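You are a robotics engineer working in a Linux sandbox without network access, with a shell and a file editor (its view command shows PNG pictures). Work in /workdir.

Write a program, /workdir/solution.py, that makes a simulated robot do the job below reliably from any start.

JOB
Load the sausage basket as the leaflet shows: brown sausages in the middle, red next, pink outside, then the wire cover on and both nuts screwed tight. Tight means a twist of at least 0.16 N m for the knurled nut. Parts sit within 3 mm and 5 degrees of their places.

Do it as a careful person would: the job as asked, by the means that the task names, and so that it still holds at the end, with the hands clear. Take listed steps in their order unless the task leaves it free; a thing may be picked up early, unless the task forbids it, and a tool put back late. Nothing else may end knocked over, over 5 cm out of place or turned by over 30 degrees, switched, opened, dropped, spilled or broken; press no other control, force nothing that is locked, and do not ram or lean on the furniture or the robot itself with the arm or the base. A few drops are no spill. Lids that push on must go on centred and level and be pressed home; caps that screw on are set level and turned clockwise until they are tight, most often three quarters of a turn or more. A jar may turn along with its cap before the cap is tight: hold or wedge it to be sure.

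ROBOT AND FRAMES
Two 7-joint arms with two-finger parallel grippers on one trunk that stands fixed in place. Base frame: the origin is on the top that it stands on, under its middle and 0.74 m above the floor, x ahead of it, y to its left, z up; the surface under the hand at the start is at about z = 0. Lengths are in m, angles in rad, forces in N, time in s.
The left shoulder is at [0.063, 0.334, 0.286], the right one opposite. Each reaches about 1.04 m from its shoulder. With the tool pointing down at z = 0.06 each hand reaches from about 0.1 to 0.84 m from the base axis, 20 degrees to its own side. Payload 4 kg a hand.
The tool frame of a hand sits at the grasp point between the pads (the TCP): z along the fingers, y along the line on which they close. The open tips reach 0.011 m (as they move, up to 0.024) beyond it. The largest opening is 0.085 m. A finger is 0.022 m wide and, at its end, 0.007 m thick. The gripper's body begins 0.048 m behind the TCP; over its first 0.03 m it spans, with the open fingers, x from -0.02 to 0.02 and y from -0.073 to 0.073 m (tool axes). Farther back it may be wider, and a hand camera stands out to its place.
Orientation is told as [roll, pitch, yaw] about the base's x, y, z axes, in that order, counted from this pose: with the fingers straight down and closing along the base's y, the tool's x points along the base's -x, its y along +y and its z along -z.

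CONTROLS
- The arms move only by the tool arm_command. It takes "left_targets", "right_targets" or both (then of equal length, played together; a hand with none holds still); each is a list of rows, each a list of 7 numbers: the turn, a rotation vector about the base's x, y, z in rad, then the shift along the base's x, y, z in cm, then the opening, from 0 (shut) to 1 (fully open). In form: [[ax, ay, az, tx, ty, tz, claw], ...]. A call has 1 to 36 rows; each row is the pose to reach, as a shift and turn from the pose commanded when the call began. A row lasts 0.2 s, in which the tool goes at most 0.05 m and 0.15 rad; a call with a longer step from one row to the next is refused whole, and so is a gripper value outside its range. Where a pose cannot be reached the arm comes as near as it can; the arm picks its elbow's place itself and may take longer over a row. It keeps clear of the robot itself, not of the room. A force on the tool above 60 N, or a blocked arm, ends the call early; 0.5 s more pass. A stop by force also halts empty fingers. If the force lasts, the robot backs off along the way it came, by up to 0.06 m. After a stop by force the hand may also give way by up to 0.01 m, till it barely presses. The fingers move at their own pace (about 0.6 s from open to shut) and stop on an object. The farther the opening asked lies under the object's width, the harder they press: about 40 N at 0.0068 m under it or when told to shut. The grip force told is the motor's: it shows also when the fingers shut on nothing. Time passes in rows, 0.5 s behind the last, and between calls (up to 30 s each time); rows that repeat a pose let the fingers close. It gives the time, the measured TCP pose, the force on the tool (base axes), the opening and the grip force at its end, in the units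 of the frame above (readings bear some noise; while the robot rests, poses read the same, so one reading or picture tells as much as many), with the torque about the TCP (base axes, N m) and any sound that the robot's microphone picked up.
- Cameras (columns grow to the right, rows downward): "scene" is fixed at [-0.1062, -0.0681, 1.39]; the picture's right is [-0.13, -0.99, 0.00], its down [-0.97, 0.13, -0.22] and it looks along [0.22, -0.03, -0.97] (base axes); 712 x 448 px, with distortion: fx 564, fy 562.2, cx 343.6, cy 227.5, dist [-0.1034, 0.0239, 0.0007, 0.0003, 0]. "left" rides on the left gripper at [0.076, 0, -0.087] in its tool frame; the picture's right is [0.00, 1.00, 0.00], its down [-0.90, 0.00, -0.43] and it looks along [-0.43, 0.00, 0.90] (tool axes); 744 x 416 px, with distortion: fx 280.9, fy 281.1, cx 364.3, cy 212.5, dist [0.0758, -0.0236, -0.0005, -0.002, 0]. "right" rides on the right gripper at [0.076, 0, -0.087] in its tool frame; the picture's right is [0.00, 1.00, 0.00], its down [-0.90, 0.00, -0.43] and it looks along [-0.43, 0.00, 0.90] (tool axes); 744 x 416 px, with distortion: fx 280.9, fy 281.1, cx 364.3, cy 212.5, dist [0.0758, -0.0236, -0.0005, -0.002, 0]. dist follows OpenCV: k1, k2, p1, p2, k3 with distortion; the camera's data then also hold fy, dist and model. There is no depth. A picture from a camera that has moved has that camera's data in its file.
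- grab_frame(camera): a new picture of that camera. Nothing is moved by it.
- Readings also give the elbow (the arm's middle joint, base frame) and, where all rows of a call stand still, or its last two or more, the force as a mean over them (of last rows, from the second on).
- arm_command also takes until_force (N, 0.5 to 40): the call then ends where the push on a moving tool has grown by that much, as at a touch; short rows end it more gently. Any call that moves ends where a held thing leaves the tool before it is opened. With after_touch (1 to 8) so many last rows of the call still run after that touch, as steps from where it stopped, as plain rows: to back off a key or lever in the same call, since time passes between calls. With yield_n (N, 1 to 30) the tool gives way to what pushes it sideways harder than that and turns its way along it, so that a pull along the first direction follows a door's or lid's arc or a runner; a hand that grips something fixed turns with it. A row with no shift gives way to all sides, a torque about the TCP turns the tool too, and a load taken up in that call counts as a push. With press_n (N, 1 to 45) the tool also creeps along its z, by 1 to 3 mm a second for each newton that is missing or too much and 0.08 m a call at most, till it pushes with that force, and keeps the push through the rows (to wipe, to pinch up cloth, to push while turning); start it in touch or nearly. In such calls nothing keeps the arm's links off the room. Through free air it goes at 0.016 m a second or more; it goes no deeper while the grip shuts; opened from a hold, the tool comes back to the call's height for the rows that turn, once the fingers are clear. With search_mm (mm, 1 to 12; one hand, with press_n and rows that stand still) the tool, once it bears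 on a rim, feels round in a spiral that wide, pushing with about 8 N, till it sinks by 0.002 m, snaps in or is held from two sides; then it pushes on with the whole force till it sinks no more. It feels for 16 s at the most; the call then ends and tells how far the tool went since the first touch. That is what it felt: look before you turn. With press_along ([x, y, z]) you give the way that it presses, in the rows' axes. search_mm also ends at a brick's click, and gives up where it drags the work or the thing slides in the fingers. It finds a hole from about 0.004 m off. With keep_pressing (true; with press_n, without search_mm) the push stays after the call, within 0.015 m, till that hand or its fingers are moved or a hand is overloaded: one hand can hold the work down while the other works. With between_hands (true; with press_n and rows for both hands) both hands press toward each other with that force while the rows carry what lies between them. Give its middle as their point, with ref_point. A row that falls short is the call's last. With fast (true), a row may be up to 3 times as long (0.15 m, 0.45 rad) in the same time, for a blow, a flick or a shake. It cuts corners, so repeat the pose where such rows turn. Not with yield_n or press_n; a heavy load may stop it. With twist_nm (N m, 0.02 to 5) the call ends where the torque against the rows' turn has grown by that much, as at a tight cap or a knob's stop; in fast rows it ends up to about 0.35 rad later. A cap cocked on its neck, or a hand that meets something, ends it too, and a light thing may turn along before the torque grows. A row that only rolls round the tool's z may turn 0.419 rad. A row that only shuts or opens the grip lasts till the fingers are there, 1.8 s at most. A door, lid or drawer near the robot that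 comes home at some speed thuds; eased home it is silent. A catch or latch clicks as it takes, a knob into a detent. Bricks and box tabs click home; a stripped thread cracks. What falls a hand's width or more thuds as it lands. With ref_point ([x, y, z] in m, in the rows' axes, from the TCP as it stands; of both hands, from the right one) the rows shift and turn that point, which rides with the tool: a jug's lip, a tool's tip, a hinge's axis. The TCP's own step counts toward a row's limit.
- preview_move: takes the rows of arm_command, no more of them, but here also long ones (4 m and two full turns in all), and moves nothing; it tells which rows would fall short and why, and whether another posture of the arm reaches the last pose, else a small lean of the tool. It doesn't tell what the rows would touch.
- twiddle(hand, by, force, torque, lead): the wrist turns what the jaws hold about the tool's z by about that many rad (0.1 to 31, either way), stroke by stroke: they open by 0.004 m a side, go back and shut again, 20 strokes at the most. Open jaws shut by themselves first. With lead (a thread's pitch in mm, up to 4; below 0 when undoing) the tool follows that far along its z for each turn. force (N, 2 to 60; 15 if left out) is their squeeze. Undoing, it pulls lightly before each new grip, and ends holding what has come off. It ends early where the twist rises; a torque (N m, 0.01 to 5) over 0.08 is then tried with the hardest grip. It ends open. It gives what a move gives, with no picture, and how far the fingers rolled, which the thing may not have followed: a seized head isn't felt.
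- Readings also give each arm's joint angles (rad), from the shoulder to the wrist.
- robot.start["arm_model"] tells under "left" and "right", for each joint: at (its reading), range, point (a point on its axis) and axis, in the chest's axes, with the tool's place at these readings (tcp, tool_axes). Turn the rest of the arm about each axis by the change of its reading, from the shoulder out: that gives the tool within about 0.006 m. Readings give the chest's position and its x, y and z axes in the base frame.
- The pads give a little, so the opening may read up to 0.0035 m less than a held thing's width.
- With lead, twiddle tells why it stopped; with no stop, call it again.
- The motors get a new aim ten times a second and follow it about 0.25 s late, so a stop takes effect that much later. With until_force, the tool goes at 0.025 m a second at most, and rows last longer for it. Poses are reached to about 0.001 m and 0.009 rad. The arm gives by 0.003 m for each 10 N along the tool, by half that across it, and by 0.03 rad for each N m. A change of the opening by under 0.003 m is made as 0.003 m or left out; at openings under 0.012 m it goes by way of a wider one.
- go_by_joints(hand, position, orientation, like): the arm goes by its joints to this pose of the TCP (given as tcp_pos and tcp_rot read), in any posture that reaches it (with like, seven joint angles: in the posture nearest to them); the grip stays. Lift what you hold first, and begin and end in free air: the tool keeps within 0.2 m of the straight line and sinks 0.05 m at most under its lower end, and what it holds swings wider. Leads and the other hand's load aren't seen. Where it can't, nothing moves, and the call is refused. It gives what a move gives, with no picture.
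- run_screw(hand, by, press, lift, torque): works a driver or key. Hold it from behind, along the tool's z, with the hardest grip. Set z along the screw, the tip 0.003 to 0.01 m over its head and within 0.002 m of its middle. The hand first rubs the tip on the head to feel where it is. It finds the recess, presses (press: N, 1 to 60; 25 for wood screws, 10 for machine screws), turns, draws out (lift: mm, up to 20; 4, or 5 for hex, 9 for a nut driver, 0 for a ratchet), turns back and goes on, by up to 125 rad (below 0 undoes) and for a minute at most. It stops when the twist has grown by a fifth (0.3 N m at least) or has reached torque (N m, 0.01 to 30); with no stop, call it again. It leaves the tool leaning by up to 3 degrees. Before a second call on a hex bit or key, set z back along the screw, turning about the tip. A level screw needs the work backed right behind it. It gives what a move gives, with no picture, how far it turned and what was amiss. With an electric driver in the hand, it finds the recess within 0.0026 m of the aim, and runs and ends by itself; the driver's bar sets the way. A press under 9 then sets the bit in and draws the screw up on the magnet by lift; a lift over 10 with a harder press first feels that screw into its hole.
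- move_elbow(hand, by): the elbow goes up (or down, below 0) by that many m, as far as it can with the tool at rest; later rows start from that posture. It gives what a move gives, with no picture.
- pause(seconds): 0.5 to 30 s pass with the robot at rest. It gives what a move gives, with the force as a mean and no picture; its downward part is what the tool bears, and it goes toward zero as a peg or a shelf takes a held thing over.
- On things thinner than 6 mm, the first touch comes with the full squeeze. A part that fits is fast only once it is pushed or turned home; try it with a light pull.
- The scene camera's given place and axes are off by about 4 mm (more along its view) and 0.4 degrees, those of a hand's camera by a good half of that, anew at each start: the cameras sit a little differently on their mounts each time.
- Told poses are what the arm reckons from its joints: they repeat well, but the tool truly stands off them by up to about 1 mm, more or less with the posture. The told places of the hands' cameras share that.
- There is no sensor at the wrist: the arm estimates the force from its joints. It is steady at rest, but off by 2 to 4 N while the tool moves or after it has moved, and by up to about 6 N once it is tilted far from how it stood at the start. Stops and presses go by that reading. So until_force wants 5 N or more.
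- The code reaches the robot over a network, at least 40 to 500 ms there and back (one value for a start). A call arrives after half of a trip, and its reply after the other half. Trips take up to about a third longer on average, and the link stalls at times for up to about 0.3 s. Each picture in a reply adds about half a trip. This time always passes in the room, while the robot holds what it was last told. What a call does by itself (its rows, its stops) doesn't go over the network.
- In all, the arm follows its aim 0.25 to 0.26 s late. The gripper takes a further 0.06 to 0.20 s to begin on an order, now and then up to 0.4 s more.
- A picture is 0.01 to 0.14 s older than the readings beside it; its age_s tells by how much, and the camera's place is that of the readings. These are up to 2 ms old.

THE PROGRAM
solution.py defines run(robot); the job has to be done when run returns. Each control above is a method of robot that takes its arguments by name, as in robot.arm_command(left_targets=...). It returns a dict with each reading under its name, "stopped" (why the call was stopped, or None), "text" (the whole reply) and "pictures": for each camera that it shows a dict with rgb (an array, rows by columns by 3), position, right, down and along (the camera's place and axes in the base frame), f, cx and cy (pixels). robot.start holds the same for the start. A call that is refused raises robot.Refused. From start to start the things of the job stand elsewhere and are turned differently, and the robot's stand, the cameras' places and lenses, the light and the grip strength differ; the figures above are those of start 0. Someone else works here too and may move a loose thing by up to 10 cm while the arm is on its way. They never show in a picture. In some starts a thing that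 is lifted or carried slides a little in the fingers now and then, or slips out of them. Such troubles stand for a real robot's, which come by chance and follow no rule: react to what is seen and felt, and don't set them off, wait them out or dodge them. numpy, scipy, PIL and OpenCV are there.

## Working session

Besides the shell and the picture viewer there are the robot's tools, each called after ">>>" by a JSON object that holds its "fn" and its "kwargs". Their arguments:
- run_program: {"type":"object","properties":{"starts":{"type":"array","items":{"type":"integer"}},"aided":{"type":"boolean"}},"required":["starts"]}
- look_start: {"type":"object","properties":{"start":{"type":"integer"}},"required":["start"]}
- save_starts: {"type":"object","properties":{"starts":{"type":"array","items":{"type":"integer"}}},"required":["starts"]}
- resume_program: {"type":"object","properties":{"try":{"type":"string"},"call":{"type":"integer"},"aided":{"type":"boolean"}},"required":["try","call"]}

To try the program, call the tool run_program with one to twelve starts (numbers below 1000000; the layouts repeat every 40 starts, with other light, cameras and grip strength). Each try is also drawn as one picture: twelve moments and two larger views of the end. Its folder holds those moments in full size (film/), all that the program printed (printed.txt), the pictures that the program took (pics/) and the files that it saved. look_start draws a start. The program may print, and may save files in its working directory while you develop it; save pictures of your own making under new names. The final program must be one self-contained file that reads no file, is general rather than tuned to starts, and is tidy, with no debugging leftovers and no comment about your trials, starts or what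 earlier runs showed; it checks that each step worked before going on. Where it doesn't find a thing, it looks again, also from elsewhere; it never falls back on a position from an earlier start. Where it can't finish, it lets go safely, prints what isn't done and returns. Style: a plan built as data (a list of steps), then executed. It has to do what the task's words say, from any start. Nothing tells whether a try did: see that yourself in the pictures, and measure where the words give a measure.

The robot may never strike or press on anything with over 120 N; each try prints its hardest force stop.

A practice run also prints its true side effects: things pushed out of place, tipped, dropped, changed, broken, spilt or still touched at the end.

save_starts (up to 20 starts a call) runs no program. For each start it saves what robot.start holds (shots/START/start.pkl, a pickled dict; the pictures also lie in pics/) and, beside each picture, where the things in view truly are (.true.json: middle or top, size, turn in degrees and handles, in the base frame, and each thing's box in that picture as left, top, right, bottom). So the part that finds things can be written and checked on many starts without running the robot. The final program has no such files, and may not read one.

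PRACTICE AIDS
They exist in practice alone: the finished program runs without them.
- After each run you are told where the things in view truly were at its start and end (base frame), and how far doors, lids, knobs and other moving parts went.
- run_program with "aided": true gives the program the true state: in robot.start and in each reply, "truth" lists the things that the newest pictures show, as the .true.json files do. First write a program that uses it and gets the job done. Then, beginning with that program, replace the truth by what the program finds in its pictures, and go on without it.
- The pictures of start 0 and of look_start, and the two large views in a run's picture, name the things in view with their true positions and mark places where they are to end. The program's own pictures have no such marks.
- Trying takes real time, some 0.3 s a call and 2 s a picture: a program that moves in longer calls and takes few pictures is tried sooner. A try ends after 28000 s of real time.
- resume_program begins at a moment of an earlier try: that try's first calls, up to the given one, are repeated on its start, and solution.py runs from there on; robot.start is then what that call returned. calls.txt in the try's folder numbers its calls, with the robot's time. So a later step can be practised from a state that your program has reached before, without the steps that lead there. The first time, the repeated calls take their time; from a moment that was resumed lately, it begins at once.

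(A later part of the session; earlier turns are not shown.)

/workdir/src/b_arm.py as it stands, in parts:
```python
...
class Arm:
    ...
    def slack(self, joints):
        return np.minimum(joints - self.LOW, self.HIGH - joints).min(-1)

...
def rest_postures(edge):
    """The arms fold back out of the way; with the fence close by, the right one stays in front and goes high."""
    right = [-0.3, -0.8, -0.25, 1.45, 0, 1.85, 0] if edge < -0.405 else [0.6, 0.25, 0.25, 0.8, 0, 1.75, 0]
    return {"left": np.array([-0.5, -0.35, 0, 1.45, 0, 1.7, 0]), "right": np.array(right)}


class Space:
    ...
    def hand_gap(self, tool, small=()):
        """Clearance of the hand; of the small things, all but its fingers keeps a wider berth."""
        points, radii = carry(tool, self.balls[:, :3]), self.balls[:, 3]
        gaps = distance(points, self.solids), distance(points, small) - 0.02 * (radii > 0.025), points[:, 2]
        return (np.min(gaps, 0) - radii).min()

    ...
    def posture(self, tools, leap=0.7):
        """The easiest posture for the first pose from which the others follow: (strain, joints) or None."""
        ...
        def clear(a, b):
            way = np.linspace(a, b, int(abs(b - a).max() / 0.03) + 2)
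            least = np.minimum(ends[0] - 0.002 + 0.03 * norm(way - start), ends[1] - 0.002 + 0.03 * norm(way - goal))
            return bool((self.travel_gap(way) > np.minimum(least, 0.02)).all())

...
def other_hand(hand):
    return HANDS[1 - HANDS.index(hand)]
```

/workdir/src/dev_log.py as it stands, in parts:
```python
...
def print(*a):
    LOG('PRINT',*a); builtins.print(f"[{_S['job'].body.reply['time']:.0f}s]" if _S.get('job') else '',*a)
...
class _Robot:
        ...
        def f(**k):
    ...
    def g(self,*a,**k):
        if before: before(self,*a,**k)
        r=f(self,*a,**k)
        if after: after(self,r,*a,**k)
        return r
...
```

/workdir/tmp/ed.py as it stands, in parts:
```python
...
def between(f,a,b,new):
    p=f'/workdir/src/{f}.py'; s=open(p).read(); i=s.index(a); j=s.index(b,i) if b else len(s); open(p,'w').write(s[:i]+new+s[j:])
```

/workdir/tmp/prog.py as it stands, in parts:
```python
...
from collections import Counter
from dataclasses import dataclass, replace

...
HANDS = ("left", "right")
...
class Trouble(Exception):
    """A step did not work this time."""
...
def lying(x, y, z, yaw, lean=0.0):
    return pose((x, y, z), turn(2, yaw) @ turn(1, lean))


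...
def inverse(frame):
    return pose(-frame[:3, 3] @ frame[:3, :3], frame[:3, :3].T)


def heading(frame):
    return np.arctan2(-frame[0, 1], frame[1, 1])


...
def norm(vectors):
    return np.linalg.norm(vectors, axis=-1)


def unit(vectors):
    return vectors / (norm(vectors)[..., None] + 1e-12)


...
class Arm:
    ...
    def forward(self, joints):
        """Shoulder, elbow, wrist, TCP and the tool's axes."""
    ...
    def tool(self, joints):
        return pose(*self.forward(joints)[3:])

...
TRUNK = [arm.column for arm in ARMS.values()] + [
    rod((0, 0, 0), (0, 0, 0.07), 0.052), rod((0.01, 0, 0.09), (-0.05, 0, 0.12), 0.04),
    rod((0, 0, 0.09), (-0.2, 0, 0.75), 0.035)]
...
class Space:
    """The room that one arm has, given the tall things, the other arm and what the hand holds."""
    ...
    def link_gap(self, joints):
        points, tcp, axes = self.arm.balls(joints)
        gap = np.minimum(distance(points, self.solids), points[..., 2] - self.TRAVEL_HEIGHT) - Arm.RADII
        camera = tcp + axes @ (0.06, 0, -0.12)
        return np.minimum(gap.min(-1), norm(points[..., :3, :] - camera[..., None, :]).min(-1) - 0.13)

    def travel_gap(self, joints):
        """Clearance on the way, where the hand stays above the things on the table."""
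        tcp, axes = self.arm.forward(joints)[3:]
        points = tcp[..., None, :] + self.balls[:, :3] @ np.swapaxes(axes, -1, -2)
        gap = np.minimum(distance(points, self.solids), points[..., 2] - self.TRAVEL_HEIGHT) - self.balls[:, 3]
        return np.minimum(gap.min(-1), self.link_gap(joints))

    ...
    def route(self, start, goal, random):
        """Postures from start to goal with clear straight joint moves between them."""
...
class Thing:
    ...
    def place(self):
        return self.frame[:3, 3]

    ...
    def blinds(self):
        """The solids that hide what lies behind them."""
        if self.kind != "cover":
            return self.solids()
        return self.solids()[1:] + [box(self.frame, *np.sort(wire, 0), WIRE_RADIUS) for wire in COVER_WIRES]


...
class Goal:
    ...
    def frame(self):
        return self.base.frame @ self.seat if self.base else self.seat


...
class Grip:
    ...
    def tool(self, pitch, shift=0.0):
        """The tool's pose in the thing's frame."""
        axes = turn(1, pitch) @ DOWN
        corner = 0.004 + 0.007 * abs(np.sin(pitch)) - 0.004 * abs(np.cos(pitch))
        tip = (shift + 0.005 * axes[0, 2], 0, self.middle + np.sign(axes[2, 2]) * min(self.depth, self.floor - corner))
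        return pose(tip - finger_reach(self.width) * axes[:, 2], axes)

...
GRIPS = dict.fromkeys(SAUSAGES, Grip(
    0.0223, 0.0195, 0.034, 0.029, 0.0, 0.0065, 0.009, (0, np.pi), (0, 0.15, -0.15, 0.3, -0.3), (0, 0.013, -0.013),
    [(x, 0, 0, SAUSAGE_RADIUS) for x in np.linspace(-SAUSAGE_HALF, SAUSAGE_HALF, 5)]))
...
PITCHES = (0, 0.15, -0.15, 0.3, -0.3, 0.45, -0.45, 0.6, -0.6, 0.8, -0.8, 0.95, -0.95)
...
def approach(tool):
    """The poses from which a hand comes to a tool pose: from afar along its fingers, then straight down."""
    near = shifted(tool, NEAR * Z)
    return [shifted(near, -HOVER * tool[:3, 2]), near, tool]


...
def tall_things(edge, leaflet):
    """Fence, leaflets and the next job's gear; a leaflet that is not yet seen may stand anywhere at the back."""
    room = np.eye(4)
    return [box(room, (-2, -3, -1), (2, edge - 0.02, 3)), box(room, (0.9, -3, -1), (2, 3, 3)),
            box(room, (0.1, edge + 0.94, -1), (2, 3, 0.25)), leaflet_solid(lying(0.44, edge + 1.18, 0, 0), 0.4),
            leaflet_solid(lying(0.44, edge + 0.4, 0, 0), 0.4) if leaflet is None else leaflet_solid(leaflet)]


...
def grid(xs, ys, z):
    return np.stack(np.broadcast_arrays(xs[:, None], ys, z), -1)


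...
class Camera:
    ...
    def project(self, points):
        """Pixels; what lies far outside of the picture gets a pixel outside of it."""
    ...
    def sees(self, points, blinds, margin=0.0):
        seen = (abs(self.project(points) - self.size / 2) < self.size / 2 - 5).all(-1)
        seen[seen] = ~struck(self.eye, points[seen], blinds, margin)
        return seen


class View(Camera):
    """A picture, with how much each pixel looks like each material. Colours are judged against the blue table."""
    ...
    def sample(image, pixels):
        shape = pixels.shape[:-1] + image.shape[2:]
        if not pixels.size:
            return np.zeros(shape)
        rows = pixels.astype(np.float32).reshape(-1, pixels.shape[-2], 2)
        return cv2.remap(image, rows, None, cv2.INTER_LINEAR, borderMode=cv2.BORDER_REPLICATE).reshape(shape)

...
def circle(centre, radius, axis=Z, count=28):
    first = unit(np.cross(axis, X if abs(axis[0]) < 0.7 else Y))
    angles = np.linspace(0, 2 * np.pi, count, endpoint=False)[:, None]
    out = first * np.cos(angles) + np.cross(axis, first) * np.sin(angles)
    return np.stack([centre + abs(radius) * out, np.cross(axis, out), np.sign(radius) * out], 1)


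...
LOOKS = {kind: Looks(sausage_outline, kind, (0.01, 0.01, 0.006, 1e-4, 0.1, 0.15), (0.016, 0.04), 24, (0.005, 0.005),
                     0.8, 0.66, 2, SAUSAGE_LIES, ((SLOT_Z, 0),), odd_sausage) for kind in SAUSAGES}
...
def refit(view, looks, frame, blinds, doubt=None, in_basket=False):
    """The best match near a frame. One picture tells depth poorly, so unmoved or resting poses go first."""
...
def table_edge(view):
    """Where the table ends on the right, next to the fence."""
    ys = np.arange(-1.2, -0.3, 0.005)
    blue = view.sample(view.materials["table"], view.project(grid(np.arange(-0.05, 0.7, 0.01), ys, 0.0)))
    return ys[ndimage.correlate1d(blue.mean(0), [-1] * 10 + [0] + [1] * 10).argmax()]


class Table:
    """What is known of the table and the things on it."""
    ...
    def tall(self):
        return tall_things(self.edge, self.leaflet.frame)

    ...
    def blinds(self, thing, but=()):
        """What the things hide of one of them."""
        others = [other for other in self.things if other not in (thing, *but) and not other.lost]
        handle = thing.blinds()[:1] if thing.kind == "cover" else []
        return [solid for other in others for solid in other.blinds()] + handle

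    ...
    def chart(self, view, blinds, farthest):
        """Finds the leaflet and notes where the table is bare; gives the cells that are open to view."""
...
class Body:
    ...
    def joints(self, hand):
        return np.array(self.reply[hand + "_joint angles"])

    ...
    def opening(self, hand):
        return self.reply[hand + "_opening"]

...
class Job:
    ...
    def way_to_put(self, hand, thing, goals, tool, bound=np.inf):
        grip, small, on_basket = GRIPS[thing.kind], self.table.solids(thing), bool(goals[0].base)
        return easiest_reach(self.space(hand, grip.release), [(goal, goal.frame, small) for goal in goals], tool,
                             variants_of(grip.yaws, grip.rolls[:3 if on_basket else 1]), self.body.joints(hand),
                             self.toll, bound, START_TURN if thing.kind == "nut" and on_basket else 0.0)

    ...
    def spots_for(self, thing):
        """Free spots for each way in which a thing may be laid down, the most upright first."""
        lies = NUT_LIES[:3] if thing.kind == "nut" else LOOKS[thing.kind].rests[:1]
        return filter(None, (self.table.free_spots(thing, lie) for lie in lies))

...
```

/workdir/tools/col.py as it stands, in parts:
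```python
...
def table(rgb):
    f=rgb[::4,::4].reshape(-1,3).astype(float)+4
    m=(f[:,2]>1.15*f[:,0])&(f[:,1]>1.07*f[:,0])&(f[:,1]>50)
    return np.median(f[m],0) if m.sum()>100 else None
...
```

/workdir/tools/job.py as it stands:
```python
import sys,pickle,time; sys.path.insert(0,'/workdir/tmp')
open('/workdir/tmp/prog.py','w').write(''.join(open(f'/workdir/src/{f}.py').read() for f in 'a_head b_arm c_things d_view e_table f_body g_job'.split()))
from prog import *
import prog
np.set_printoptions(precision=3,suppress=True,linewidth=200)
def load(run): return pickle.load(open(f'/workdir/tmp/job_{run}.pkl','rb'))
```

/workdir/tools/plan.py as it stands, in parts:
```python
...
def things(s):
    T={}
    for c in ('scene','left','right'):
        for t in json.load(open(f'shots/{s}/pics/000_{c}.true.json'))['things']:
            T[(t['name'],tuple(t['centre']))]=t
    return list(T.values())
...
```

```bash
cd /workdir; export OMP_NUM_THREADS=1; cat > tmp/ph.py <<'E'
exec(open('/workdir/tools/job.py').read())
import types
run=sys.argv[1]
R=pickle.load(open(f'/workdir/runs/{run}/rec.pkl','rb'))
class Fake:
    class Refused(Exception): pass
    start=R[0][2]
adm=Table.admit
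ims=[]
def admit(s,view,thing,blinds):
    n=len(s.things); adm(s,view,thing,blinds)
    if len(s.things)>n:
        t=s.things[-1]; f=refit(view,LOOKS[t.kind],t.frame,blinds+s.blinds(t))
        print(t.kind,t.place,t.frame[2,2],'ag',f.agreement,f.share,f.doubt,'dist',norm(view.eye-t.place),'steep',unit(view.eye-t.place)[2],view.project(t.place[None]))
        im=view.rgb.astype(np.uint8).copy(); cv2.circle(im,tuple(view.project(t.place[None])[0].astype(int).tolist()),18,(0,255,0),1); ims.append(im)
Table.admit=admit
j=Job(Fake())
print(j.table.edge,j.table.leaflet.frame)
cv2.imwrite('/workdir/tmp/g.png',np.vstack(ims)[...,::-1])
E
python tmp/ph.py 039_start156
```

```text
cover [ 0.365 -0.32   0.   ] 0.9999993757933994 ag 0.678591333911168 0.9206081081081081 0.0018787036734591656 dist 0.4539020882056915 steep 0.8021839834386068 [[152.035 137.501]]
pink [ 0.309 -0.029  0.019] 0.999999999340564 ag 0.8116798566640395 1.0 0.0014646209542724734 dist 0.3463385323694405 steep 0.9954460869541961 [[390.704  91.61 ]]
nut [ 0.405 -0.099  0.008] 0.9999999908113851 ag 0.8707700536438041 1.0 0.0016346285608416075 dist 0.37554804578785994 steep 0.9487876369688705 [[333.659 172.15 ]]
nut [0.679 0.059 0.01 ] 0.7517692496384661 ag 0.6216753288064021 1.0 0.003084034666731106 dist 0.5370537668172759 steep 0.6594261098201206 [[433.71  327.385]]
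-0.6750000000000111 [[ 1.     0.02  -0.     0.449]
 [-0.02   1.     0.002 -0.257]
 [ 0.    -0.002  1.     0.004]
 [ 0.     0.     0.     1.   ]]
```

```bash
cd /workdir; python -c "
import cv2
im=cv2.imread('tmp/g.png')[-416:]
z=cv2.resize(im[290:370,394:474],None,fx=5.2,fy=5.2,interpolation=cv2.INTER_CUBIC)
import numpy as np
cv2.imwrite('tmp/g.png',np.hstack([im,z]))"
```

```text
(no output)
```

View /workdir/tmp/g.png

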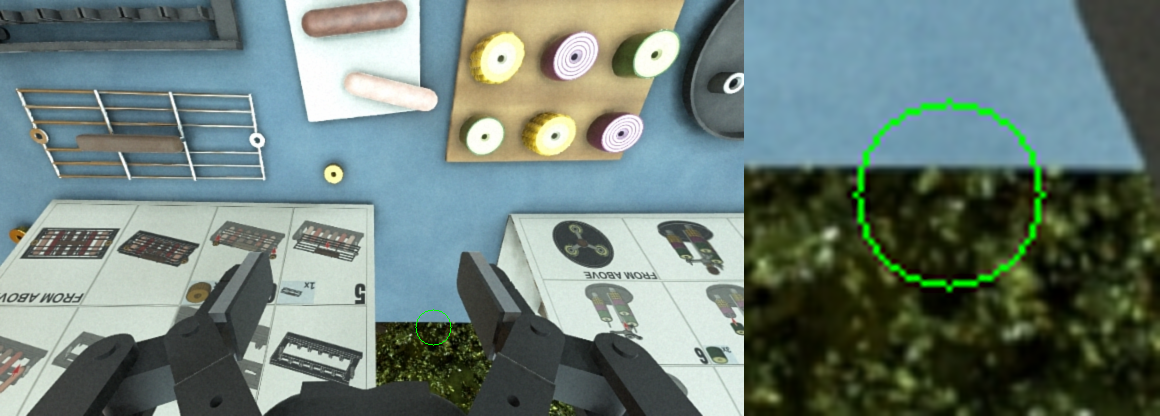

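```bash
cd /workdir; export OMP_NUM_THREADS=1; cat > tmp/far.py <<'E'
exec(open('/workdir/tools/job.py').read())
import json,glob
for n in range(40):
    st=pickle.load(open(f'/workdir/shots/{n}/start.pkl','rb'))
    v=View(st['pictures']['scene']); e=table_edge(v)
    xs=np.arange(-0.4,0.9,0.005)
    g=grid(xs,e+np.arange(0.02,0.9,0.01),0.0)
    blue=v.sample(v.materials['table'],v.project(g))*v.sees(g,[])
    c=ndimage.correlate1d(blue.mean(1),[-1]*10+[0]+[1]*10)
    b=blue.mean(1)
    far=xs[np.nonzero(b>0.04)[0].max()]; near=xs[np.nonzero(b>0.15)[0].min()]
    t=Table(v); t.chart(v,TRUNK,2.0)
    print(n,round(e,3),'near',round(near,3),'far',round(far,3),'leaflet',None if t.leaflet.frame is None else t.leaflet.frame[:2,3], round(heading(t.leaflet.frame),2) if t.leaflet.frame is not None else '')
E
python tmp/far.py
```

```text
0 -0.475 near -0.2 far 0.745 leaflet [ 0.53  -0.135] -0.05
1 -0.52 near -0.085 far 0.72 leaflet [ 0.504 -0.128] 0.03
2 -0.38 near -0.13 far 0.675 leaflet [ 0.45  -0.035] -0.04
3 -0.435 near -0.09 far 0.725 leaflet [ 0.491 -0.053] 0.01
4 -0.78 near -0.13 far 0.685 leaflet [ 0.468 -0.43 ] -0.06
5 -0.41 near -0.105 far 0.71 leaflet [ 0.493 -0.073] 0.02
6 -0.425 near -0.21 far 0.735 leaflet [ 0.528 -0.035] -0.01
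7 -0.425 near -0.075 far 0.74 leaflet [0.523 0.041] -0.01
8 -0.63 near -0.14 far 0.675 leaflet None 
9 -0.62 near -0.085 far 0.72 leaflet [ 0.498 -0.279] 0.0
10 -0.42 near -0.085 far 0.725 leaflet [ 0.519 -0.084] 0.01
11 -0.535 near -0.08 far 0.735 leaflet [ 0.496 -0.201] -0.0
12 -0.425 near -0.09 far 0.725 leaflet [ 0.516 -0.067] -0.01
13 -0.82 near -0.08 far 0.725 leaflet [ 0.524 -0.473] 0.01
14 -0.42 near -0.08 far 0.73 leaflet [ 0.515 -0.013] 0.01
15 -0.735 near -0.085 far 0.735 leaflet [ 0.518 -0.382] -0.01
16 -0.43 near -0.09 far 0.71 leaflet [ 0.494 -0.081] 0.09
17 -0.425 near -0.085 far 0.725 leaflet [ 0.517 -0.005] -0.04
18 -0.42 near -0.08 far 0.73 leaflet [ 0.51  -0.031] 0.07
19 -0.72 near -0.085 far 0.725 leaflet [ 0.521 -0.374] 0.01
20 -0.42 near -0.085 far 0.565 leaflet None 
21 -0.425 near -0.085 far 0.725 leaflet [ 0.511 -0.077] 0.03
22 -0.37 near -0.135 far 0.675 leaflet [ 0.461 -0.091] 0.03
23 -0.63 near -0.09 far 0.715 leaflet [ 0.513 -0.278] 0.0
24 -0.425 near -0.085 far 0.725 leaflet [ 0.511 -0.077] 0.01
25 -0.92 near -0.08 far 0.73 leaflet [ 0.518 -0.574] -0.0
26 -0.42 near -0.08 far 0.735 leaflet [ 0.525 -0.085] -0.01
27 -0.625 near -0.09 far 0.72 leaflet [ 0.51  -0.276] 0.03
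28 -0.42 near -0.08 far 0.735 leaflet [ 0.525 -0.065] -0.01
29 -0.81 near -0.08 far 0.73 leaflet [ 0.504 -0.39 ] -0.07
30 -0.825 near -0.075 far 0.735 leaflet [ 0.505 -0.48 ] 0.04
31 -0.38 near -0.145 far 0.665 leaflet [ 0.461 -0.024] 0.01
32 -0.43 near -0.085 far 0.715 leaflet [ 0.513 -0.084] -0.01
33 -0.475 near -0.4 far 0.715 leaflet [ 0.497 -0.182] 0.04
34 -0.42 near -0.085 far 0.73 leaflet [ 0.49  -0.033] 0.01
35 -0.83 near -0.08 far 0.735 leaflet [ 0.528 -0.473] -0.0
36 -0.685 near -0.135 far 0.68 leaflet [ 0.452 -0.264] -0.01
37 -0.625 near -0.08 far 0.725 leaflet [ 0.496 -0.156] 0.02
38 -0.43 near -0.09 far 0.73 leaflet [ 0.502 -0.084] 0.06
39 -0.515 near -0.08 far 0.73 leaflet [ 0.501 -0.124] -0.01
```

```bash
cd /workdir; export OMP_NUM_THREADS=1; cat > tmp/e1.py <<'E'
exec(open('/workdir/tools/job.py').read())
j=load('039_start143')
b=j.body
print(j.hold and j.hold.thing.kind, j.table.edge)
for h in HANDS: print(h,b.joints(h),b.tool(h)[:3,3],b.opening(h), 'rest',j.rests[h])
for t in j.table.things: print(t.kind,t.place,round(heading(t.frame),2),t.placed)
E
python tmp/e1.py; grep -n -B6 -A3 "no clear" runs/039_start143/log.txt | cut -c1-200 | head -80; cat runs/039_start143/printed.txt | head -30
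```

```text
pink -0.6250000000000122
left [-0.461 -0.349  0.019  1.447  0.016  1.703 -0.017] [0.27  0.444 0.532] 0.0547 rest [-0.5  -0.35  0.    1.45  0.    1.7   0.  ]
right [ 2.519  1.243 -1.347  2.283  0.555  1.035  1.395] [-0.035 -0.464  0.105] 0.0228 rest [-0.3  -0.8  -0.25  1.45  0.    1.85  0.  ]
basket [ 0.221 -0.265  0.   ] 1.47 False
cover [ 0.37  -0.253  0.   ] -1.59 False
brown [ 0.219 -0.283  0.026] -0.1 True
pink [ 0.23  -0.17   0.025] -0.1 True
nut [ 0.404 -0.066  0.008] -1.57 False
red [ 0.215 -0.321  0.026] -0.1 True
nut [ 0.467 -0.551  0.008] -1.57 False
red [ 0.226 -0.208  0.025] -0.1 True
pink [ 0.028 -0.488  0.011] -1.4 False
brown [ 0.223 -0.245  0.026] -0.1 True
70-  look32 l t389 z0.07 miss[] ba(-0.2,0.2,0.0,0.4°) pi*(-0.5,-0.1,-0.5,0.4°)
71-  lower short 0.8
72-withdraw []
73-  look33 l t399 z0.21 miss[] ba(-0.2,-0.6,0.3,0.5°) co(0.3,0.1,-0.0,-0.0°)
74-inspect br[-18.9  -0.   25.3]P pi[94.7 -0.2 24.9]P re[-57.3   0.2  25.2]P re[57.2 -0.2 25.2]P br[19.6  0.  25.6]P
75-PRINT relay pink
76:PRINT no clear way for the arm
77-  look34 l t408 z0.23 miss[] ba(-0.4,-0.8,0.3,0.3°) co(0.2,-0.2,-0.0,-0.1°)
78-inspect br[-18.5  -0.1  25.3]P pi[95.2 -0.3 24.9]P re[-56.9   0.2  25.3]P re[57.5 -0.1 25.2]P br[20.  -0.1 25.6]P
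79-PRINT relay pink
80-  look35 r t438 z0.11 miss[] ba(-0.4,-0.8,0.3,0.3°) co(0.2,-0.2,-0.0,-0.1°) pi(0.5,0.2,-0.5,-0.5°)
81-  look36 r t441 z0.05 miss[] ba(-0.4,-0.8,0.3,0.3°) pi(0.0,0.3,-0.6,-0.4°)
82-  lower short 0.1
83-take right pink open 0.0228 F 7.3 cost 4.2 pitch 0.72
84-PRINT set_down pink
85:PRINT no clear way for the arm
86:PRINT no clear way for the arm
87:PRINT no clear way for the arm
88-  held a 0.67 s 0.96 [-4.1  0.1 -1.7] 6.9
89-  look37 r t480 z0.12 miss[] ba(-0.4,-0.9,0.2,0.3°) co(0.2,-0.2,-0.0,-0.1°) pi*(2.5,-0.3,-0.7,0.5°)
90-  SLID [3.9 0.1 5.4] tilt 10
[90s] the brown is not where it was
[399s] relay pink
[404s] no clear way for the arm
[408s] relay pink
[451s] set_down pink
[451s] no clear way for the arm
[455s] no clear way for the arm
[455s] no clear way for the arm
[1078s] looks 60 cpu 144
```

```bash
cd /workdir; export OMP_NUM_THREADS=1; cat > tmp/e1.py <<'E'
exec(open('/workdir/tools/job.py').read())
j=load('039_start143')
b=j.body; h='right'
thing=j.hold.thing
spots=next(iter(j.spots_for(thing)))
reach=j.way_to_put(h,thing,spots,inverse(j.hold.in_hand))
print(reach.joints, reach.target.frame[:3,3])
sp=Space(h,j.table.tall(),b.joints('left'),b.opening(h),j.load(h))
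print(sp.travel_gap(np.array([b.joints(h),reach.joints])), sp.link_gap(np.array([b.joints(h),reach.joints])))
way=np.linspace(b.joints(h),reach.joints,20); print(sp.travel_gap(way)); print(sp.link_gap(way)); print(sp.arm.forward(way)[3])
r=np.random.default_rng(1)
for i in range(10):
    t=time.time()
    try: w=sp.route(b.joints(h),reach.joints,r); print(np.array(w), round(time.time()-t,2))
    except Trouble as e: print(e, round(time.time()-t,2))
E
python tmp/e1.py
```

```text
[ 0.981  0.928 -0.042  1.413  0.667  1.406 -2.526] [ 0.47  -0.125  0.011]
[-0.006 -0.005] [0.067 0.11 ]
[-0.006 -0.023 -0.042 -0.061 -0.08  -0.099 -0.115 -0.129 -0.14  -0.147 -0.149 -0.147 -0.141 -0.131 -0.116 -0.099 -0.078 -0.055 -0.031 -0.005]
[ 0.067  0.036  0.005 -0.026 -0.056 -0.086 -0.091 -0.062 -0.074 -0.044 -0.037 -0.008  0.018  0.044  0.03   0.021  0.046  0.076  0.094  0.11 ]
[[-0.035 -0.464  0.105]
 [-0.063 -0.445  0.091]
 [-0.088 -0.419  0.077]
 [-0.109 -0.388  0.063]
 [-0.123 -0.351  0.05 ]
 [-0.131 -0.311  0.038]
 [-0.131 -0.267  0.027]
 [-0.124 -0.222  0.018]
 [-0.108 -0.178  0.011]
 [-0.083 -0.134  0.006]
 [-0.05  -0.094  0.003]
 [-0.01  -0.058  0.003]
 [ 0.037 -0.029  0.005]
 [ 0.09  -0.006  0.011]
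 [ 0.147  0.008  0.019]
 [ 0.207  0.013  0.03 ]
 [ 0.269  0.009  0.045]
 [ 0.33  -0.005  0.062]
 [ 0.389 -0.029  0.083]
 [ 0.445 -0.062  0.106]]
no clear way for the arm 0.8
no clear way for the arm 0.9
[[ 2.547  0.638 -1.845  2.192  0.425  1.239 -0.262]
 [ 1.127 -0.48   0.344  1.699 -0.065  1.657 -2.78 ]
 [ 0.981  0.928 -0.042  1.413  0.667  1.406 -2.526]] 0.79
no clear way for the arm 1.1
[[ 2.585  0.474 -1.136  1.548 -0.079  1.93  -0.666]
 [ 1.085 -0.454 -0.819  2.259  0.511  1.568 -0.945]
 [ 0.981  0.928 -0.042  1.413  0.667  1.406 -2.526]] 0.82
no clear way for the arm 0.68
no clear way for the arm 0.76
no clear way for the arm 0.91
no clear way for the arm 0.92
no clear way for the arm 0.84
```

```bash
cd /workdir; export OMP_NUM_THREADS=1; cp -r src src_bak8; cat > tmp/e2.py <<'E'
exec(open('/workdir/tmp/ed.py').read())
between('src/b_arm.py','''        if clear(start, goal):
            return [goal]
''','''        raise Trouble("no clear way for the arm")''','''        def shortened(way):
            last = next(i for i in range(len(way) - 1, 0, -1) if i == 1 or clear(way[0], way[i]))
            return way[-1:] if last == len(way) - 1 else [way[last], *shortened(way[last:])]

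        def length(way):
            return norm(np.diff(way, axis=0)).sum()

        if clear(start, goal):
            return [goal]
        outs, ins = [[start]], [[goal]]     # the clear ways from either end
        for spread in (0.15, 0.3) + (0.5, 0.8) * 6:
            firsts, lasts = (random.choice([way[-1] for way in ways], 400) for ways in (outs, ins))
            vias = firsts + (lasts - firsts) * random.random((400, 1)) + random.normal(0, spread, (400, 7))
            downward = self.arm.forward(vias)[4][:, 2, 2] < -0.55
            vias = vias[downward & (self.arm.slack(vias) > 0.1) & (self.travel_gap(vias) > 0.035)]
            for ways in (outs, ins):
                steps = norm(vias[:, None] - [way[-1] for way in ways])
                longer = [ways[steps[i].argmin()] + [vias[i]] for i in np.argsort(steps.min(1))[:40]]
                ways += [way for way in longer if clear(*way[-2:])]
            pairs = sorted(itertools.product(outs, ins), key=lambda pair: norm(pair[0][-1] - pair[1][-1]))
            ways = [shortened(out + into[::-1]) for out, into in pairs[:40] if clear(out[-1], into[-1])]
            if ways:
                return min(ways, key=lambda way: length([start, *way]))
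''')
E
cat tmp/ed.py; python tmp/e2.py; sed -n 150,195p src/b_arm.py; python tmp/e1.py
```

```text
def sub(f,a,b,n=1):
    p=f'/workdir/src/{f}.py'; s=open(p).read(); assert s.count(a)>=1,(f,a); assert n==0 or s.count(a)==n,(f,a,s.count(a)); open(p,'w').write(s.replace(a,b))
def between(f,a,b,new):
    p=f'/workdir/src/{f}.py'; s=open(p).read(); i=s.index(a); j=s.index(b,i) if b else len(s); open(p,'w').write(s[:i]+new+s[j:])
            if count == 0:
                first, last, worst = joints, joints, strain
                continue
            steps = abs(last[:, None] - joints).max(-1)
            nearest = norm(last[:, None] - joints).argmin(1)
            worst = np.maximum(worst, strain[nearest]) + 99 * (steps[np.arange(len(last)), nearest] > leap)
            last = joints[nearest]
        return (worst.min(), first[worst.argmin()]) if worst.min() < 99 else None

    def route(self, start, goal, random):
        """Postures from start to goal with clear straight joint moves between them."""
        ends = self.travel_gap(np.array([start, goal]))

        def clear(a, b):
            way = np.linspace(a, b, int(abs(b - a).max() / 0.03) + 2)
            least = np.minimum(ends[0] - 0.002 + 0.03 * norm(way - start), ends[1] - 0.002 + 0.03 * norm(way - goal))
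            return bool((self.travel_gap(way) > np.minimum(least, 0.02)).all())

        if clear(start, goal):
            return [goal]
        for spread in (0.15, 0.3, 0.5, 0.8):
            vias = start + (goal - start) * random.random((400, 1)) + random.normal(0, spread, (400, 7))
            downward = self.arm.forward(vias)[4][:, 2, 2] < -0.55
            vias = vias[downward & (self.arm.slack(vias) > 0.1) & (self.travel_gap(vias) > 0.035)]
            outs = [via for via in vias[np.argsort(norm(vias - start))][:40] if clear(start, via)]
            ins = [via for via in vias[np.argsort(norm(vias - goal))][:40] if clear(via, goal)]
            pairs = sorted(itertools.product(outs, ins),
                           key=lambda p: norm(p[0] - start) + norm(p[1] - p[0]) + norm(goal - p[1]))
            for out, into in pairs[:60]:
                if clear(out, into):
                    vias = [into] if clear(start, into) else [out] if clear(out, goal) else [out, into]
                    return [*vias, goal]
        raise Trouble("no clear way for the arm")


def other_hand(hand):
    return HANDS[1 - HANDS.index(hand)]
[ 0.981  0.928 -0.042  1.413  0.667  1.406 -2.526] [ 0.47  -0.125  0.011]
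[-0.006 -0.005] [0.067 0.11 ]
[-0.006 -0.023 -0.042 -0.061 -0.08  -0.099 -0.115 -0.129 -0.14  -0.147 -0.149 -0.147 -0.141 -0.131 -0.116 -0.099 -0.078 -0.055 -0.031 -0.005]
[ 0.067  0.036  0.005 -0.026 -0.056 -0.086 -0.091 -0.062 -0.074 -0.044 -0.037 -0.008  0.018  0.044  0.03   0.021  0.046  0.076  0.094  0.11 ]
[[-0.035 -0.464  0.105]
 [-0.063 -0.445  0.091]
 [-0.088 -0.419  0.077]
 [-0.109 -0.388  0.063]
 [-0.123 -0.351  0.05 ]
 [-0.131 -0.311  0.038]
 [-0.131 -0.267  0.027]
 [-0.124 -0.222  0.018]
 [-0.108 -0.178  0.011]
 [-0.083 -0.134  0.006]
 [-0.05  -0.094  0.003]
 [-0.01  -0.058  0.003]
 [ 0.037 -0.029  0.005]
 [ 0.09  -0.006  0.011]
 [ 0.147  0.008  0.019]
 [ 0.207  0.013  0.03 ]
 [ 0.269  0.009  0.045]
 [ 0.33  -0.005  0.062]
 [ 0.389 -0.029  0.083]
 [ 0.445 -0.062  0.106]]
no clear way for the arm 0.8
no clear way for the arm 0.83
[[ 2.547  0.638 -1.845  2.192  0.425  1.239 -0.262]
 [ 1.127 -0.48   0.344  1.699 -0.065  1.657 -2.78 ]
 [ 0.981  0.928 -0.042  1.413  0.667  1.406 -2.526]] 0.63
no clear way for the arm 0.98
[[ 2.585  0.474 -1.136  1.548 -0.079  1.93  -0.666]
 [ 1.085 -0.454 -0.819  2.259  0.511  1.568 -0.945]
 [ 0.981  0.928 -0.042  1.413  0.667  1.406 -2.526]] 0.74
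no clear way for the arm 0.54
no clear way for the arm 0.71
no clear way for the arm 0.85
no clear way for the arm 0.96
no clear way for the arm 0.81Traceback (most recent call last):
  File "/workdir/tmp/e2.py", line 2, in <module>
    between('src/b_arm.py','''        if clear(start, goal):
    ~~~~~~~^^^^^^^^^^^^^^^^^^^^^^^^^^^^^^^^^^^^^^^^^^^^^^^^^
                return [goal]
                ^^^^^^^^^^^^^
    ...<22 lines>...
                    return min(ways, key=lambda way: length([start, *way]))
                    ^^^^^^^^^^^^^^^^^^^^^^^^^^^^^^^^^^^^^^^^^^^^^^^^^^^^^^^
    ''')
    ^^^^
  File "<string>", line 4, in between
FileNotFoundError: [Errno 2] No such file or directory: '/workdir/src/src/b_arm.py.py'
```

```bash
cd /workdir; export OMP_NUM_THREADS=1; sed -i "s#between('src/b_arm.py'#between('b_arm'#" tmp/e2.py; python tmp/e2.py; python tmp/e1.py | tail -n +26
cat > tmp/e3.py <<'E'
exec(open('/workdir/tools/job.py').read())
old={}; exec(''.join(open(f'/workdir/src_bak8/{f}.py').read() for f in 'a_head b_arm'.split()).replace('from dataclasses import dataclass, replace',''),old)
r=np.random.default_rng(3); res=[]
for q in range(160):
    edge=r.choice([-0.38,-0.425,-0.52,-0.63,-0.82]); tall=tall_things(edge,lying(0.5,edge+0.35,0,0)); rests=rest_postures(edge)
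    h=r.choice(HANDS,p=[.25,.75]); sp=Space(h,tall,rests[other_hand(h)],0.034); so=old['Space'](h,tall,rests[other_hand(h)],0.034)
    ends=[]
    while len(ends)<2:
        p=(r.uniform(0.0,0.15 if not ends else 0.5),edge+r.uniform(0.04,0.7),0.012)
        tools=approach(lying(*p,r.uniform(0,6.3))@GRIPS['red'].tool(r.choice(PITCHES)))
        f=min(sp.hand_gap(t) for t in tools[:2])>0.008 and sp.posture(tools)
        if f and f[0]<3: ends.append(f[1])
    row=[]
    for s in (so,sp):
        t=time.time()
        try: w=s.route(*ends,np.random.default_rng(q)); L=norm(np.diff([ends[0],*w],axis=0)).sum()/norm(ends[0]-ends[1]); n=len(w)
        except Exception as e: L=np.nan; n=0; assert 'no clear' in str(e),e
        row+=[L,n,time.time()-t]
    res.append(row)
res=np.array(res); print('fail',np.isnan(res[:,[0,3]]).sum(0)); ok=~np.isnan(res).any(1)&(res[:,1]>1); print(ok.sum(),res[ok].mean(0),res[ok].max(0)); print(res[np.isnan(res).any(1)])
E
python tmp/e3.py
```

```text
 [ 2.142 -0.269 -1.409  1.909  0.714  1.068  0.035]
 [ 2.096  0.163 -1.682  2.314  0.627  1.693  0.68 ]
 [ 0.764  0.095 -0.953  2.321  0.767  1.399 -0.657]
 [ 0.981  0.928 -0.042  1.413  0.667  1.406 -2.526]] 1.04
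[[ 2.804  1.447 -1.654  1.558  0.605  1.662  1.345]
 [ 2.215 -0.438 -0.518  2.004 -0.47   1.885 -1.658]
 [ 1.685 -0.395  0.42   1.723 -0.18   1.709 -1.845]
 [ 0.981  0.928 -0.042  1.413  0.667  1.406 -2.526]] 1.68
[[ 2.576  1.097 -1.464  2.24   0.428  0.812  1.07 ]
 [ 2.01  -0.54  -0.771  1.725  0.164  0.997  0.311]
 [ 1.849 -0.382 -0.167  2.244 -0.496  1.603 -0.074]
 [ 0.981  0.928 -0.042  1.413  0.667  1.406 -2.526]] 2.7
[[ 2.47   0.78  -1.623  2.194  0.254  0.911  1.377]
 [ 1.592 -0.172 -1.366  1.744 -0.59   1.504 -0.957]
 [ 0.705  0.06  -0.37   2.008  0.15   1.55  -1.432]
 [ 0.981  0.928 -0.042  1.413  0.667  1.406 -2.526]] 1.7
[[ 2.354  0.458 -1.028  1.663 -0.133  1.114  0.227]
 [ 1.694 -0.129 -0.337  1.969 -0.401  1.906 -1.518]
 [ 0.981  0.928 -0.042  1.413  0.667  1.406 -2.526]] 1.4
[[ 2.539  0.699 -1.466  1.975  0.406  1.479  1.253]
 [ 1.07  -0.318 -1.088  2.031  0.324  1.516 -0.352]
 [ 0.981  0.928 -0.042  1.413  0.667  1.406 -2.526]] 1.73
[[ 2.514  1.389 -1.918  2.244  0.362  1.277  0.3  ]
 [ 2.565 -0.239 -0.58   2.34  -0.325  0.961 -0.707]
 [ 0.892  0.064  0.177  1.872  0.143  1.41  -1.434]
 [ 0.981  0.928 -0.042  1.413  0.667  1.406 -2.526]] 1.69
[[ 2.645  0.986 -1.454  2.024  0.493  1.514  1.276]
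 [ 1.861 -0.234 -0.691  2.032 -0.119  1.695  0.507]
 [ 0.763  0.075 -0.684  1.63   0.916  1.584 -0.933]
 [ 0.981  0.928 -0.042  1.413  0.667  1.406 -2.526]] 1.83
[[ 2.505  1.243 -1.485  1.784  0.505  1.152  0.975]
 [ 2.478  0.752 -1.266  0.965  0.236  1.201 -0.66 ]
 [ 1.979  0.147 -1.367  1.515  0.455  1.34  -1.795]
 [ 0.959  0.182 -1.816  2.032  0.627  1.79  -1.684]
 [-0.111  0.008 -1.614  1.958  1.028  0.985 -1.333]
 [ 0.981  0.928 -0.042  1.413  0.667  1.406 -2.526]] 1.97
[[ 2.836  0.989 -1.308  2.071  0.19   1.351  0.942]
 [ 2.025 -0.105 -0.417  1.762 -0.01   1.269 -0.557]
 [ 2.21  -0.335 -0.181  2.397  0.456  1.895  0.066]
 [ 1.539  0.152 -0.119  1.744  0.519  1.437 -0.51 ]
 [ 0.981  0.928 -0.042  1.413  0.667  1.406 -2.526]] 1.7
fail [9 5]
143 [1.072 2.427 0.206 1.075 2.224 0.604] [1.775 3.    1.122 2.898 4.    2.506]
[[  nan 0.    0.27  2.209 4.    0.883]
 [  nan 0.    1.069   nan 0.    3.482]
 [  nan 0.    0.989   nan 0.    3.185]
 [  nan 0.    0.944 1.879 3.    0.793]
 [  nan 0.    0.553   nan 0.    3.069]
 [  nan 0.    0.239   nan 0.    2.497]
 [  nan 0.    0.479   nan 0.    2.289]
 [  nan 0.    0.89  3.413 6.    1.243]
 [  nan 0.    0.307 1.324 2.    0.28 ]]
```

```bash
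cd /workdir; export OMP_NUM_THREADS=1; sed -i 's/^    res.append(row)/    res.append(row)\n    if np.isnan(row[3]): print(edge,h,np.array(ends),sp.travel_gap(np.array(ends)),sp.link_gap(np.array(ends)),sp.arm.forward(np.array(ends))[3],sp.arm.forward(np.array(ends))[4][:,:,2],sep="\\n")/' tmp/e3.py; python tmp/e3.py | head -70
```

```text
-0.425
right
[[ 2.585  0.75   0.261  1.899  0.178  1.241  0.368]
 [ 0.91   0.975  0.005  0.855 -0.004  1.312  0.847]]
[-0.001  0.024]
[0.074 0.11 ]
[[-0.055 -0.109  0.106]
 [ 0.46   0.185  0.132]]
[[ 0.679 -0.23  -0.697]
 [-0.     0.    -1.   ]]
-0.425
right
[[ 2.491  0.66   0.244  2.174  0.265  1.048 -2.822]
 [ 0.998  0.814  0.004  1.21  -0.164  1.072  1.297]]
[-0.001  0.022]
[0.029 0.11 ]
[[ 0.027 -0.147  0.106]
 [ 0.351  0.201  0.131]]
[[ 0.671 -0.253 -0.697]
 [-0.09   0.119 -0.989]]
-0.63
left
[[ 1.709  1.112 -0.662  1.204  0.898  1.82   0.252]
 [ 1.061  0.76   0.004  1.456 -0.523  1.051  1.99 ]]
[-0.001  0.014]
[0.02 0.11]
[[ 0.006 -0.126  0.106]
 [ 0.199 -0.193  0.123]]
[[ 0.654  0.296 -0.697]
 [-0.403 -0.164 -0.9  ]]
-0.425
right
[[ 2.416  1.285  0.943  1.107 -0.018  1.377 -1.91 ]
 [ 1.596  0.888 -0.372  1.603  1.092  1.322 -2.535]]
[-0.01  -0.001]
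[0.049 0.043]
[[0.025 0.211 0.096]
 [0.155 0.167 0.106]]
[[ 0.81  -0.072 -0.582]
 [ 0.717 -0.001 -0.697]]
-0.38
right
[[ 1.714  1.023 -0.306  1.23   0.72   1.645 -2.696]
 [ 0.961  0.788  0.004  1.247 -0.003  1.106 -1.624]]
[-0.001  0.024]
[0.027 0.11 ]
[[0.081 0.138 0.106]
 [0.392 0.145 0.132]]
[[ 0.628 -0.346 -0.697]
 [-0.     0.    -1.   ]]
fail [9 5]
143 [1.072 2.427 0.274 1.075 2.224 0.782] [1.775 3.    1.629 2.898 4.    3.592]
[[  nan 0.    0.412 2.209 4.    1.209]
 [  nan 0.    1.45    nan 0.    5.848]
 [  nan 0.    1.589   nan 0.    5.08 ]
 [  nan 0.    1.688 1.879 3.    1.407]
 [  nan 0.    0.825   nan 0.    4.43 ]
 [  nan 0.    0.398   nan 0.    4.242]
 [  nan 0.    0.704   nan 0.    3.306]
 [  nan 0.    1.224 3.413 6.    2.082]
 [  nan 0.    0.262 1.324 2.    0.242]]
```

```bash
cd /workdir; cat runs/039_start129/printed.txt | head -20; grep -n "pi\|held\|take\|PRINT\|SLID" runs/039_start129/log.txt | sed -n '1,200p' | cut -c1-190 | awk '/take.*pink/{f=1} f' | head -70
```

```text
[338s] stopped (right hand): the held thing left the tool; the commanded pose is now the measured one
[339s] the pink is not in the fingers
[378s] stopped in row 5 (right hand): the held thing left the tool; the commanded pose is now the measured one
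[379s] the pink is not in the fingers
[417s] stopped in row 5 (right hand): the held thing left the tool; the commanded pose is now the measured one
[418s] the pink is not in the fingers
[477s] stopped in row 4 (right hand): the held thing left the tool; the commanded pose is now the measured one
[478s] the pink is not in the fingers
[1073s] looks 74 cpu 138
59:take left pink open 0.022 F 6.6 cost 1.0 pitch 0.56
60:  held a 0.68 s 0.87 [-0.5  0.  -0.1] 0.0
61:  look27 l t295 z0.13 miss[] co(1.7,0.8,0.1,-0.1°) ba(1.0,-0.2,-0.3,-0.4°) pi*(0.4,0.2,-0.4,-0.4°)
62:  held a 0.75 s 0.87 [-0.  -0.  -0.2] -0.0
63:  look28 l t297 z0.07 miss[] ba(0.8,-0.4,-0.5,-0.4°) pi*(0.1,-0.3,-0.3,-0.4°)
67:inspect br[-18.4  -0.6  25.5]P br[20.  -0.3 25.4]P re[57.9 -0.  26.1]P pi[-94.6   0.4  25.2]P re[-57.9   0.9  26.8]P
68:  look30 r t324 z0.12 miss[] co(1.5,0.7,0.1,-0.3°) pi(0.1,0.5,-0.6,0.4°)
69:  look31 r t326 z0.06 miss[] pi(-0.0,0.4,-0.6,0.5°)
71:take right pink open 0.022 F 5.6 cost 0.8 pitch 0.43
72:   stop go_by_joints stopped (right hand): the held thing left the tool; the commanded pose
73:PRINT stopped (right hand): the held thing left the tool; the commanded pose is now the measured one
74:  LOSE pink [ 417.4 -277.   127.5]
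75:PRINT the pink is not in the fingers
78:inspect br[-18.6  -0.7  25.5]P br[19.6 -0.4 25.4]P re[57.7 -0.  26.1]P pi[-94.9   0.4  25.2]P re[-57.8   1.1  26.8]P
79:  look34 r t368 z0.12 miss[] co(-0.8,0.2,0.1,-0.2°) ba(0.2,-0.8,0.0,-0.5°) pi(-0.7,0.0,-2.2,7.9°)
80:  look35 r t370 z0.06 miss[] co(-0.8,0.2,-0.0,-0.3°) pi(-0.6,-0.7,-1.8,7.7°)
82:   stop arm_command stopped in row 5 (right hand): the held thing left the tool; the comma
83:PRINT stopped in row 5 (right hand): the held thing left the tool; the commanded pose is now the measured one
84:  LOSE pink [ 469.3 -367.9  107.8]
85:PRINT the pink is not in the fingers
88:inspect br[-18.2  -0.7  25.4]P br[20.  -0.3 25.4]P re[57.9 -0.  26.1]P pi[-94.6   0.3  25.1]P re[-57.7   1.1  26.7]P
89:  look38 r t406 z0.13 miss[] co(-0.2,0.1,0.3,0.0°) ba(0.2,-0.7,-0.2,-0.4°) pi(0.2,-0.1,-0.7,-0.1°)
90:  look39 r t408 z0.06 miss[] co(-0.2,0.1,0.3,0.0°) pi(-0.1,0.2,-0.6,-0.1°)
92:   stop arm_command stopped in row 5 (right hand): the held thing left the tool; the comma
93:PRINT stopped in row 5 (right hand): the held thing left the tool; the commanded pose is now the measured one
94:  LOSE pink [ 465.4 -343.6  108.2]
95:PRINT the pink is not in the fingers
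96:  look40 r t423 z0.29 miss['pink'] co(0.2,0.1,-0.0,0.2°) ba(-0.5,0.2,-0.0,-0.3°)
97:  look41 r t433 z0.32 miss['pink'] ba(-0.0,-0.9,-0.1,-0.4°)
100:inspect br[-18.3  -0.7  25.5]P br[20.  -0.3 25.4]P re[57.9 -0.  26.1]P pi[-94.9   0.2  25.2]P re[-57.9   0.9  26.7]P
101:  look45 r t468 z0.13 miss[] co(0.6,0.4,-0.1,0.2°) ba(-0.1,-0.5,-0.2,-0.3°) pi(-0.8,0.6,-4.0,0.1°)
102:  look46 r t470 z0.06 miss[] co(-0.2,0.4,0.3,0.1°) ba(-0.1,-0.5,-0.2,-0.3°) pi(-1.3,-0.4,1.7,0.2°)
104:   stop arm_command stopped in row 4 (right hand): the held thing left the tool; the comma
105:PRINT stopped in row 4 (right hand): the held thing left the tool; the commanded pose is now the measured one
106:  LOSE pink [ 468.6 -379.5   46. ]
107:PRINT the pink is not in the fingers
110:inspect br[-18.5  -0.7  25.5]P br[19.8 -0.3 25.4]P re[57.8 -0.2 26.1]P pi[-94.7   0.5  25.2]P re[-57.9   0.7  25.9]P
111:  look49 r t500 z0.13 miss[] co(-0.4,-0.1,0.2,0.2°) ba(-0.7,-0.6,-0.1,-0.4°) pi(0.4,-0.1,-4.1,-0.4°)
112:  look50 r t502 z0.06 miss[] co(-0.4,-0.1,0.2,0.2°) ba(-0.7,-0.6,-0.1,-0.4°) pi(0.1,0.1,1.8,-0.4°)
114:take right pink open 0.022 F 6.4 cost 0.2 pitch 0.15
115:  held a 0.51 s 1.0 [0.2 0.1 0. ] -0.0
116:  look51 r t528 z0.14 miss[] ba(-0.3,-0.1,-0.0,-0.4°) pi*(-0.3,0.8,2.6,2.3°)
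117:  SLID [-0.7 -0.7  2.5] tilt 150
118:  held a 0.66 s 1.0 [ 0.  -0.1  0. ] -0.1
119:  look52 r t530 z0.07 miss[] ba(-0.0,-0.1,-0.1,-0.5°) pi*(-0.0,0.2,2.5,1.7°)
120:  SLID [-0.5 -0.2  2.4] tilt 150
125:inspect br[-18.3  -0.6  25.5]P br[19.9 -0.4 25.4]P re[57.7 -0.1 26. ]P pi[-94.7   0.3  25.2]P re[-57.9   0.9  25.9]P pi[94.3  0.2 26.5]P
129:take left cover open 0.018 F 30.1 cost 0.2 pitch 0.43
130:  held a 0.66 s 0.49 [-0.4 -0.  -0.4] -0.0
132:  held a 0.77 s 0.49 [ 0.  -0.1  0.1] -0.0
141:take left nut open 0.024 F 29.9 cost 0.2 pitch 0.3
142:  held a 0.74 s 1.0 [ 0.1 -0.   0.4] -0.0
144:  held a 0.77 s 1.0 [-0.1  0.1  0.2] -0.0
155:take left nut open 0.0248 F 29.7 cost 0.6 pitch 0.56
156:  held a 0.87 s 1.0 [-0. -0. -0.] 0.0
158:  held a 0.94 s 1.0 [-0.  -0.   0.1] -0.0
181:PRINT looks 74 cpu 138
```

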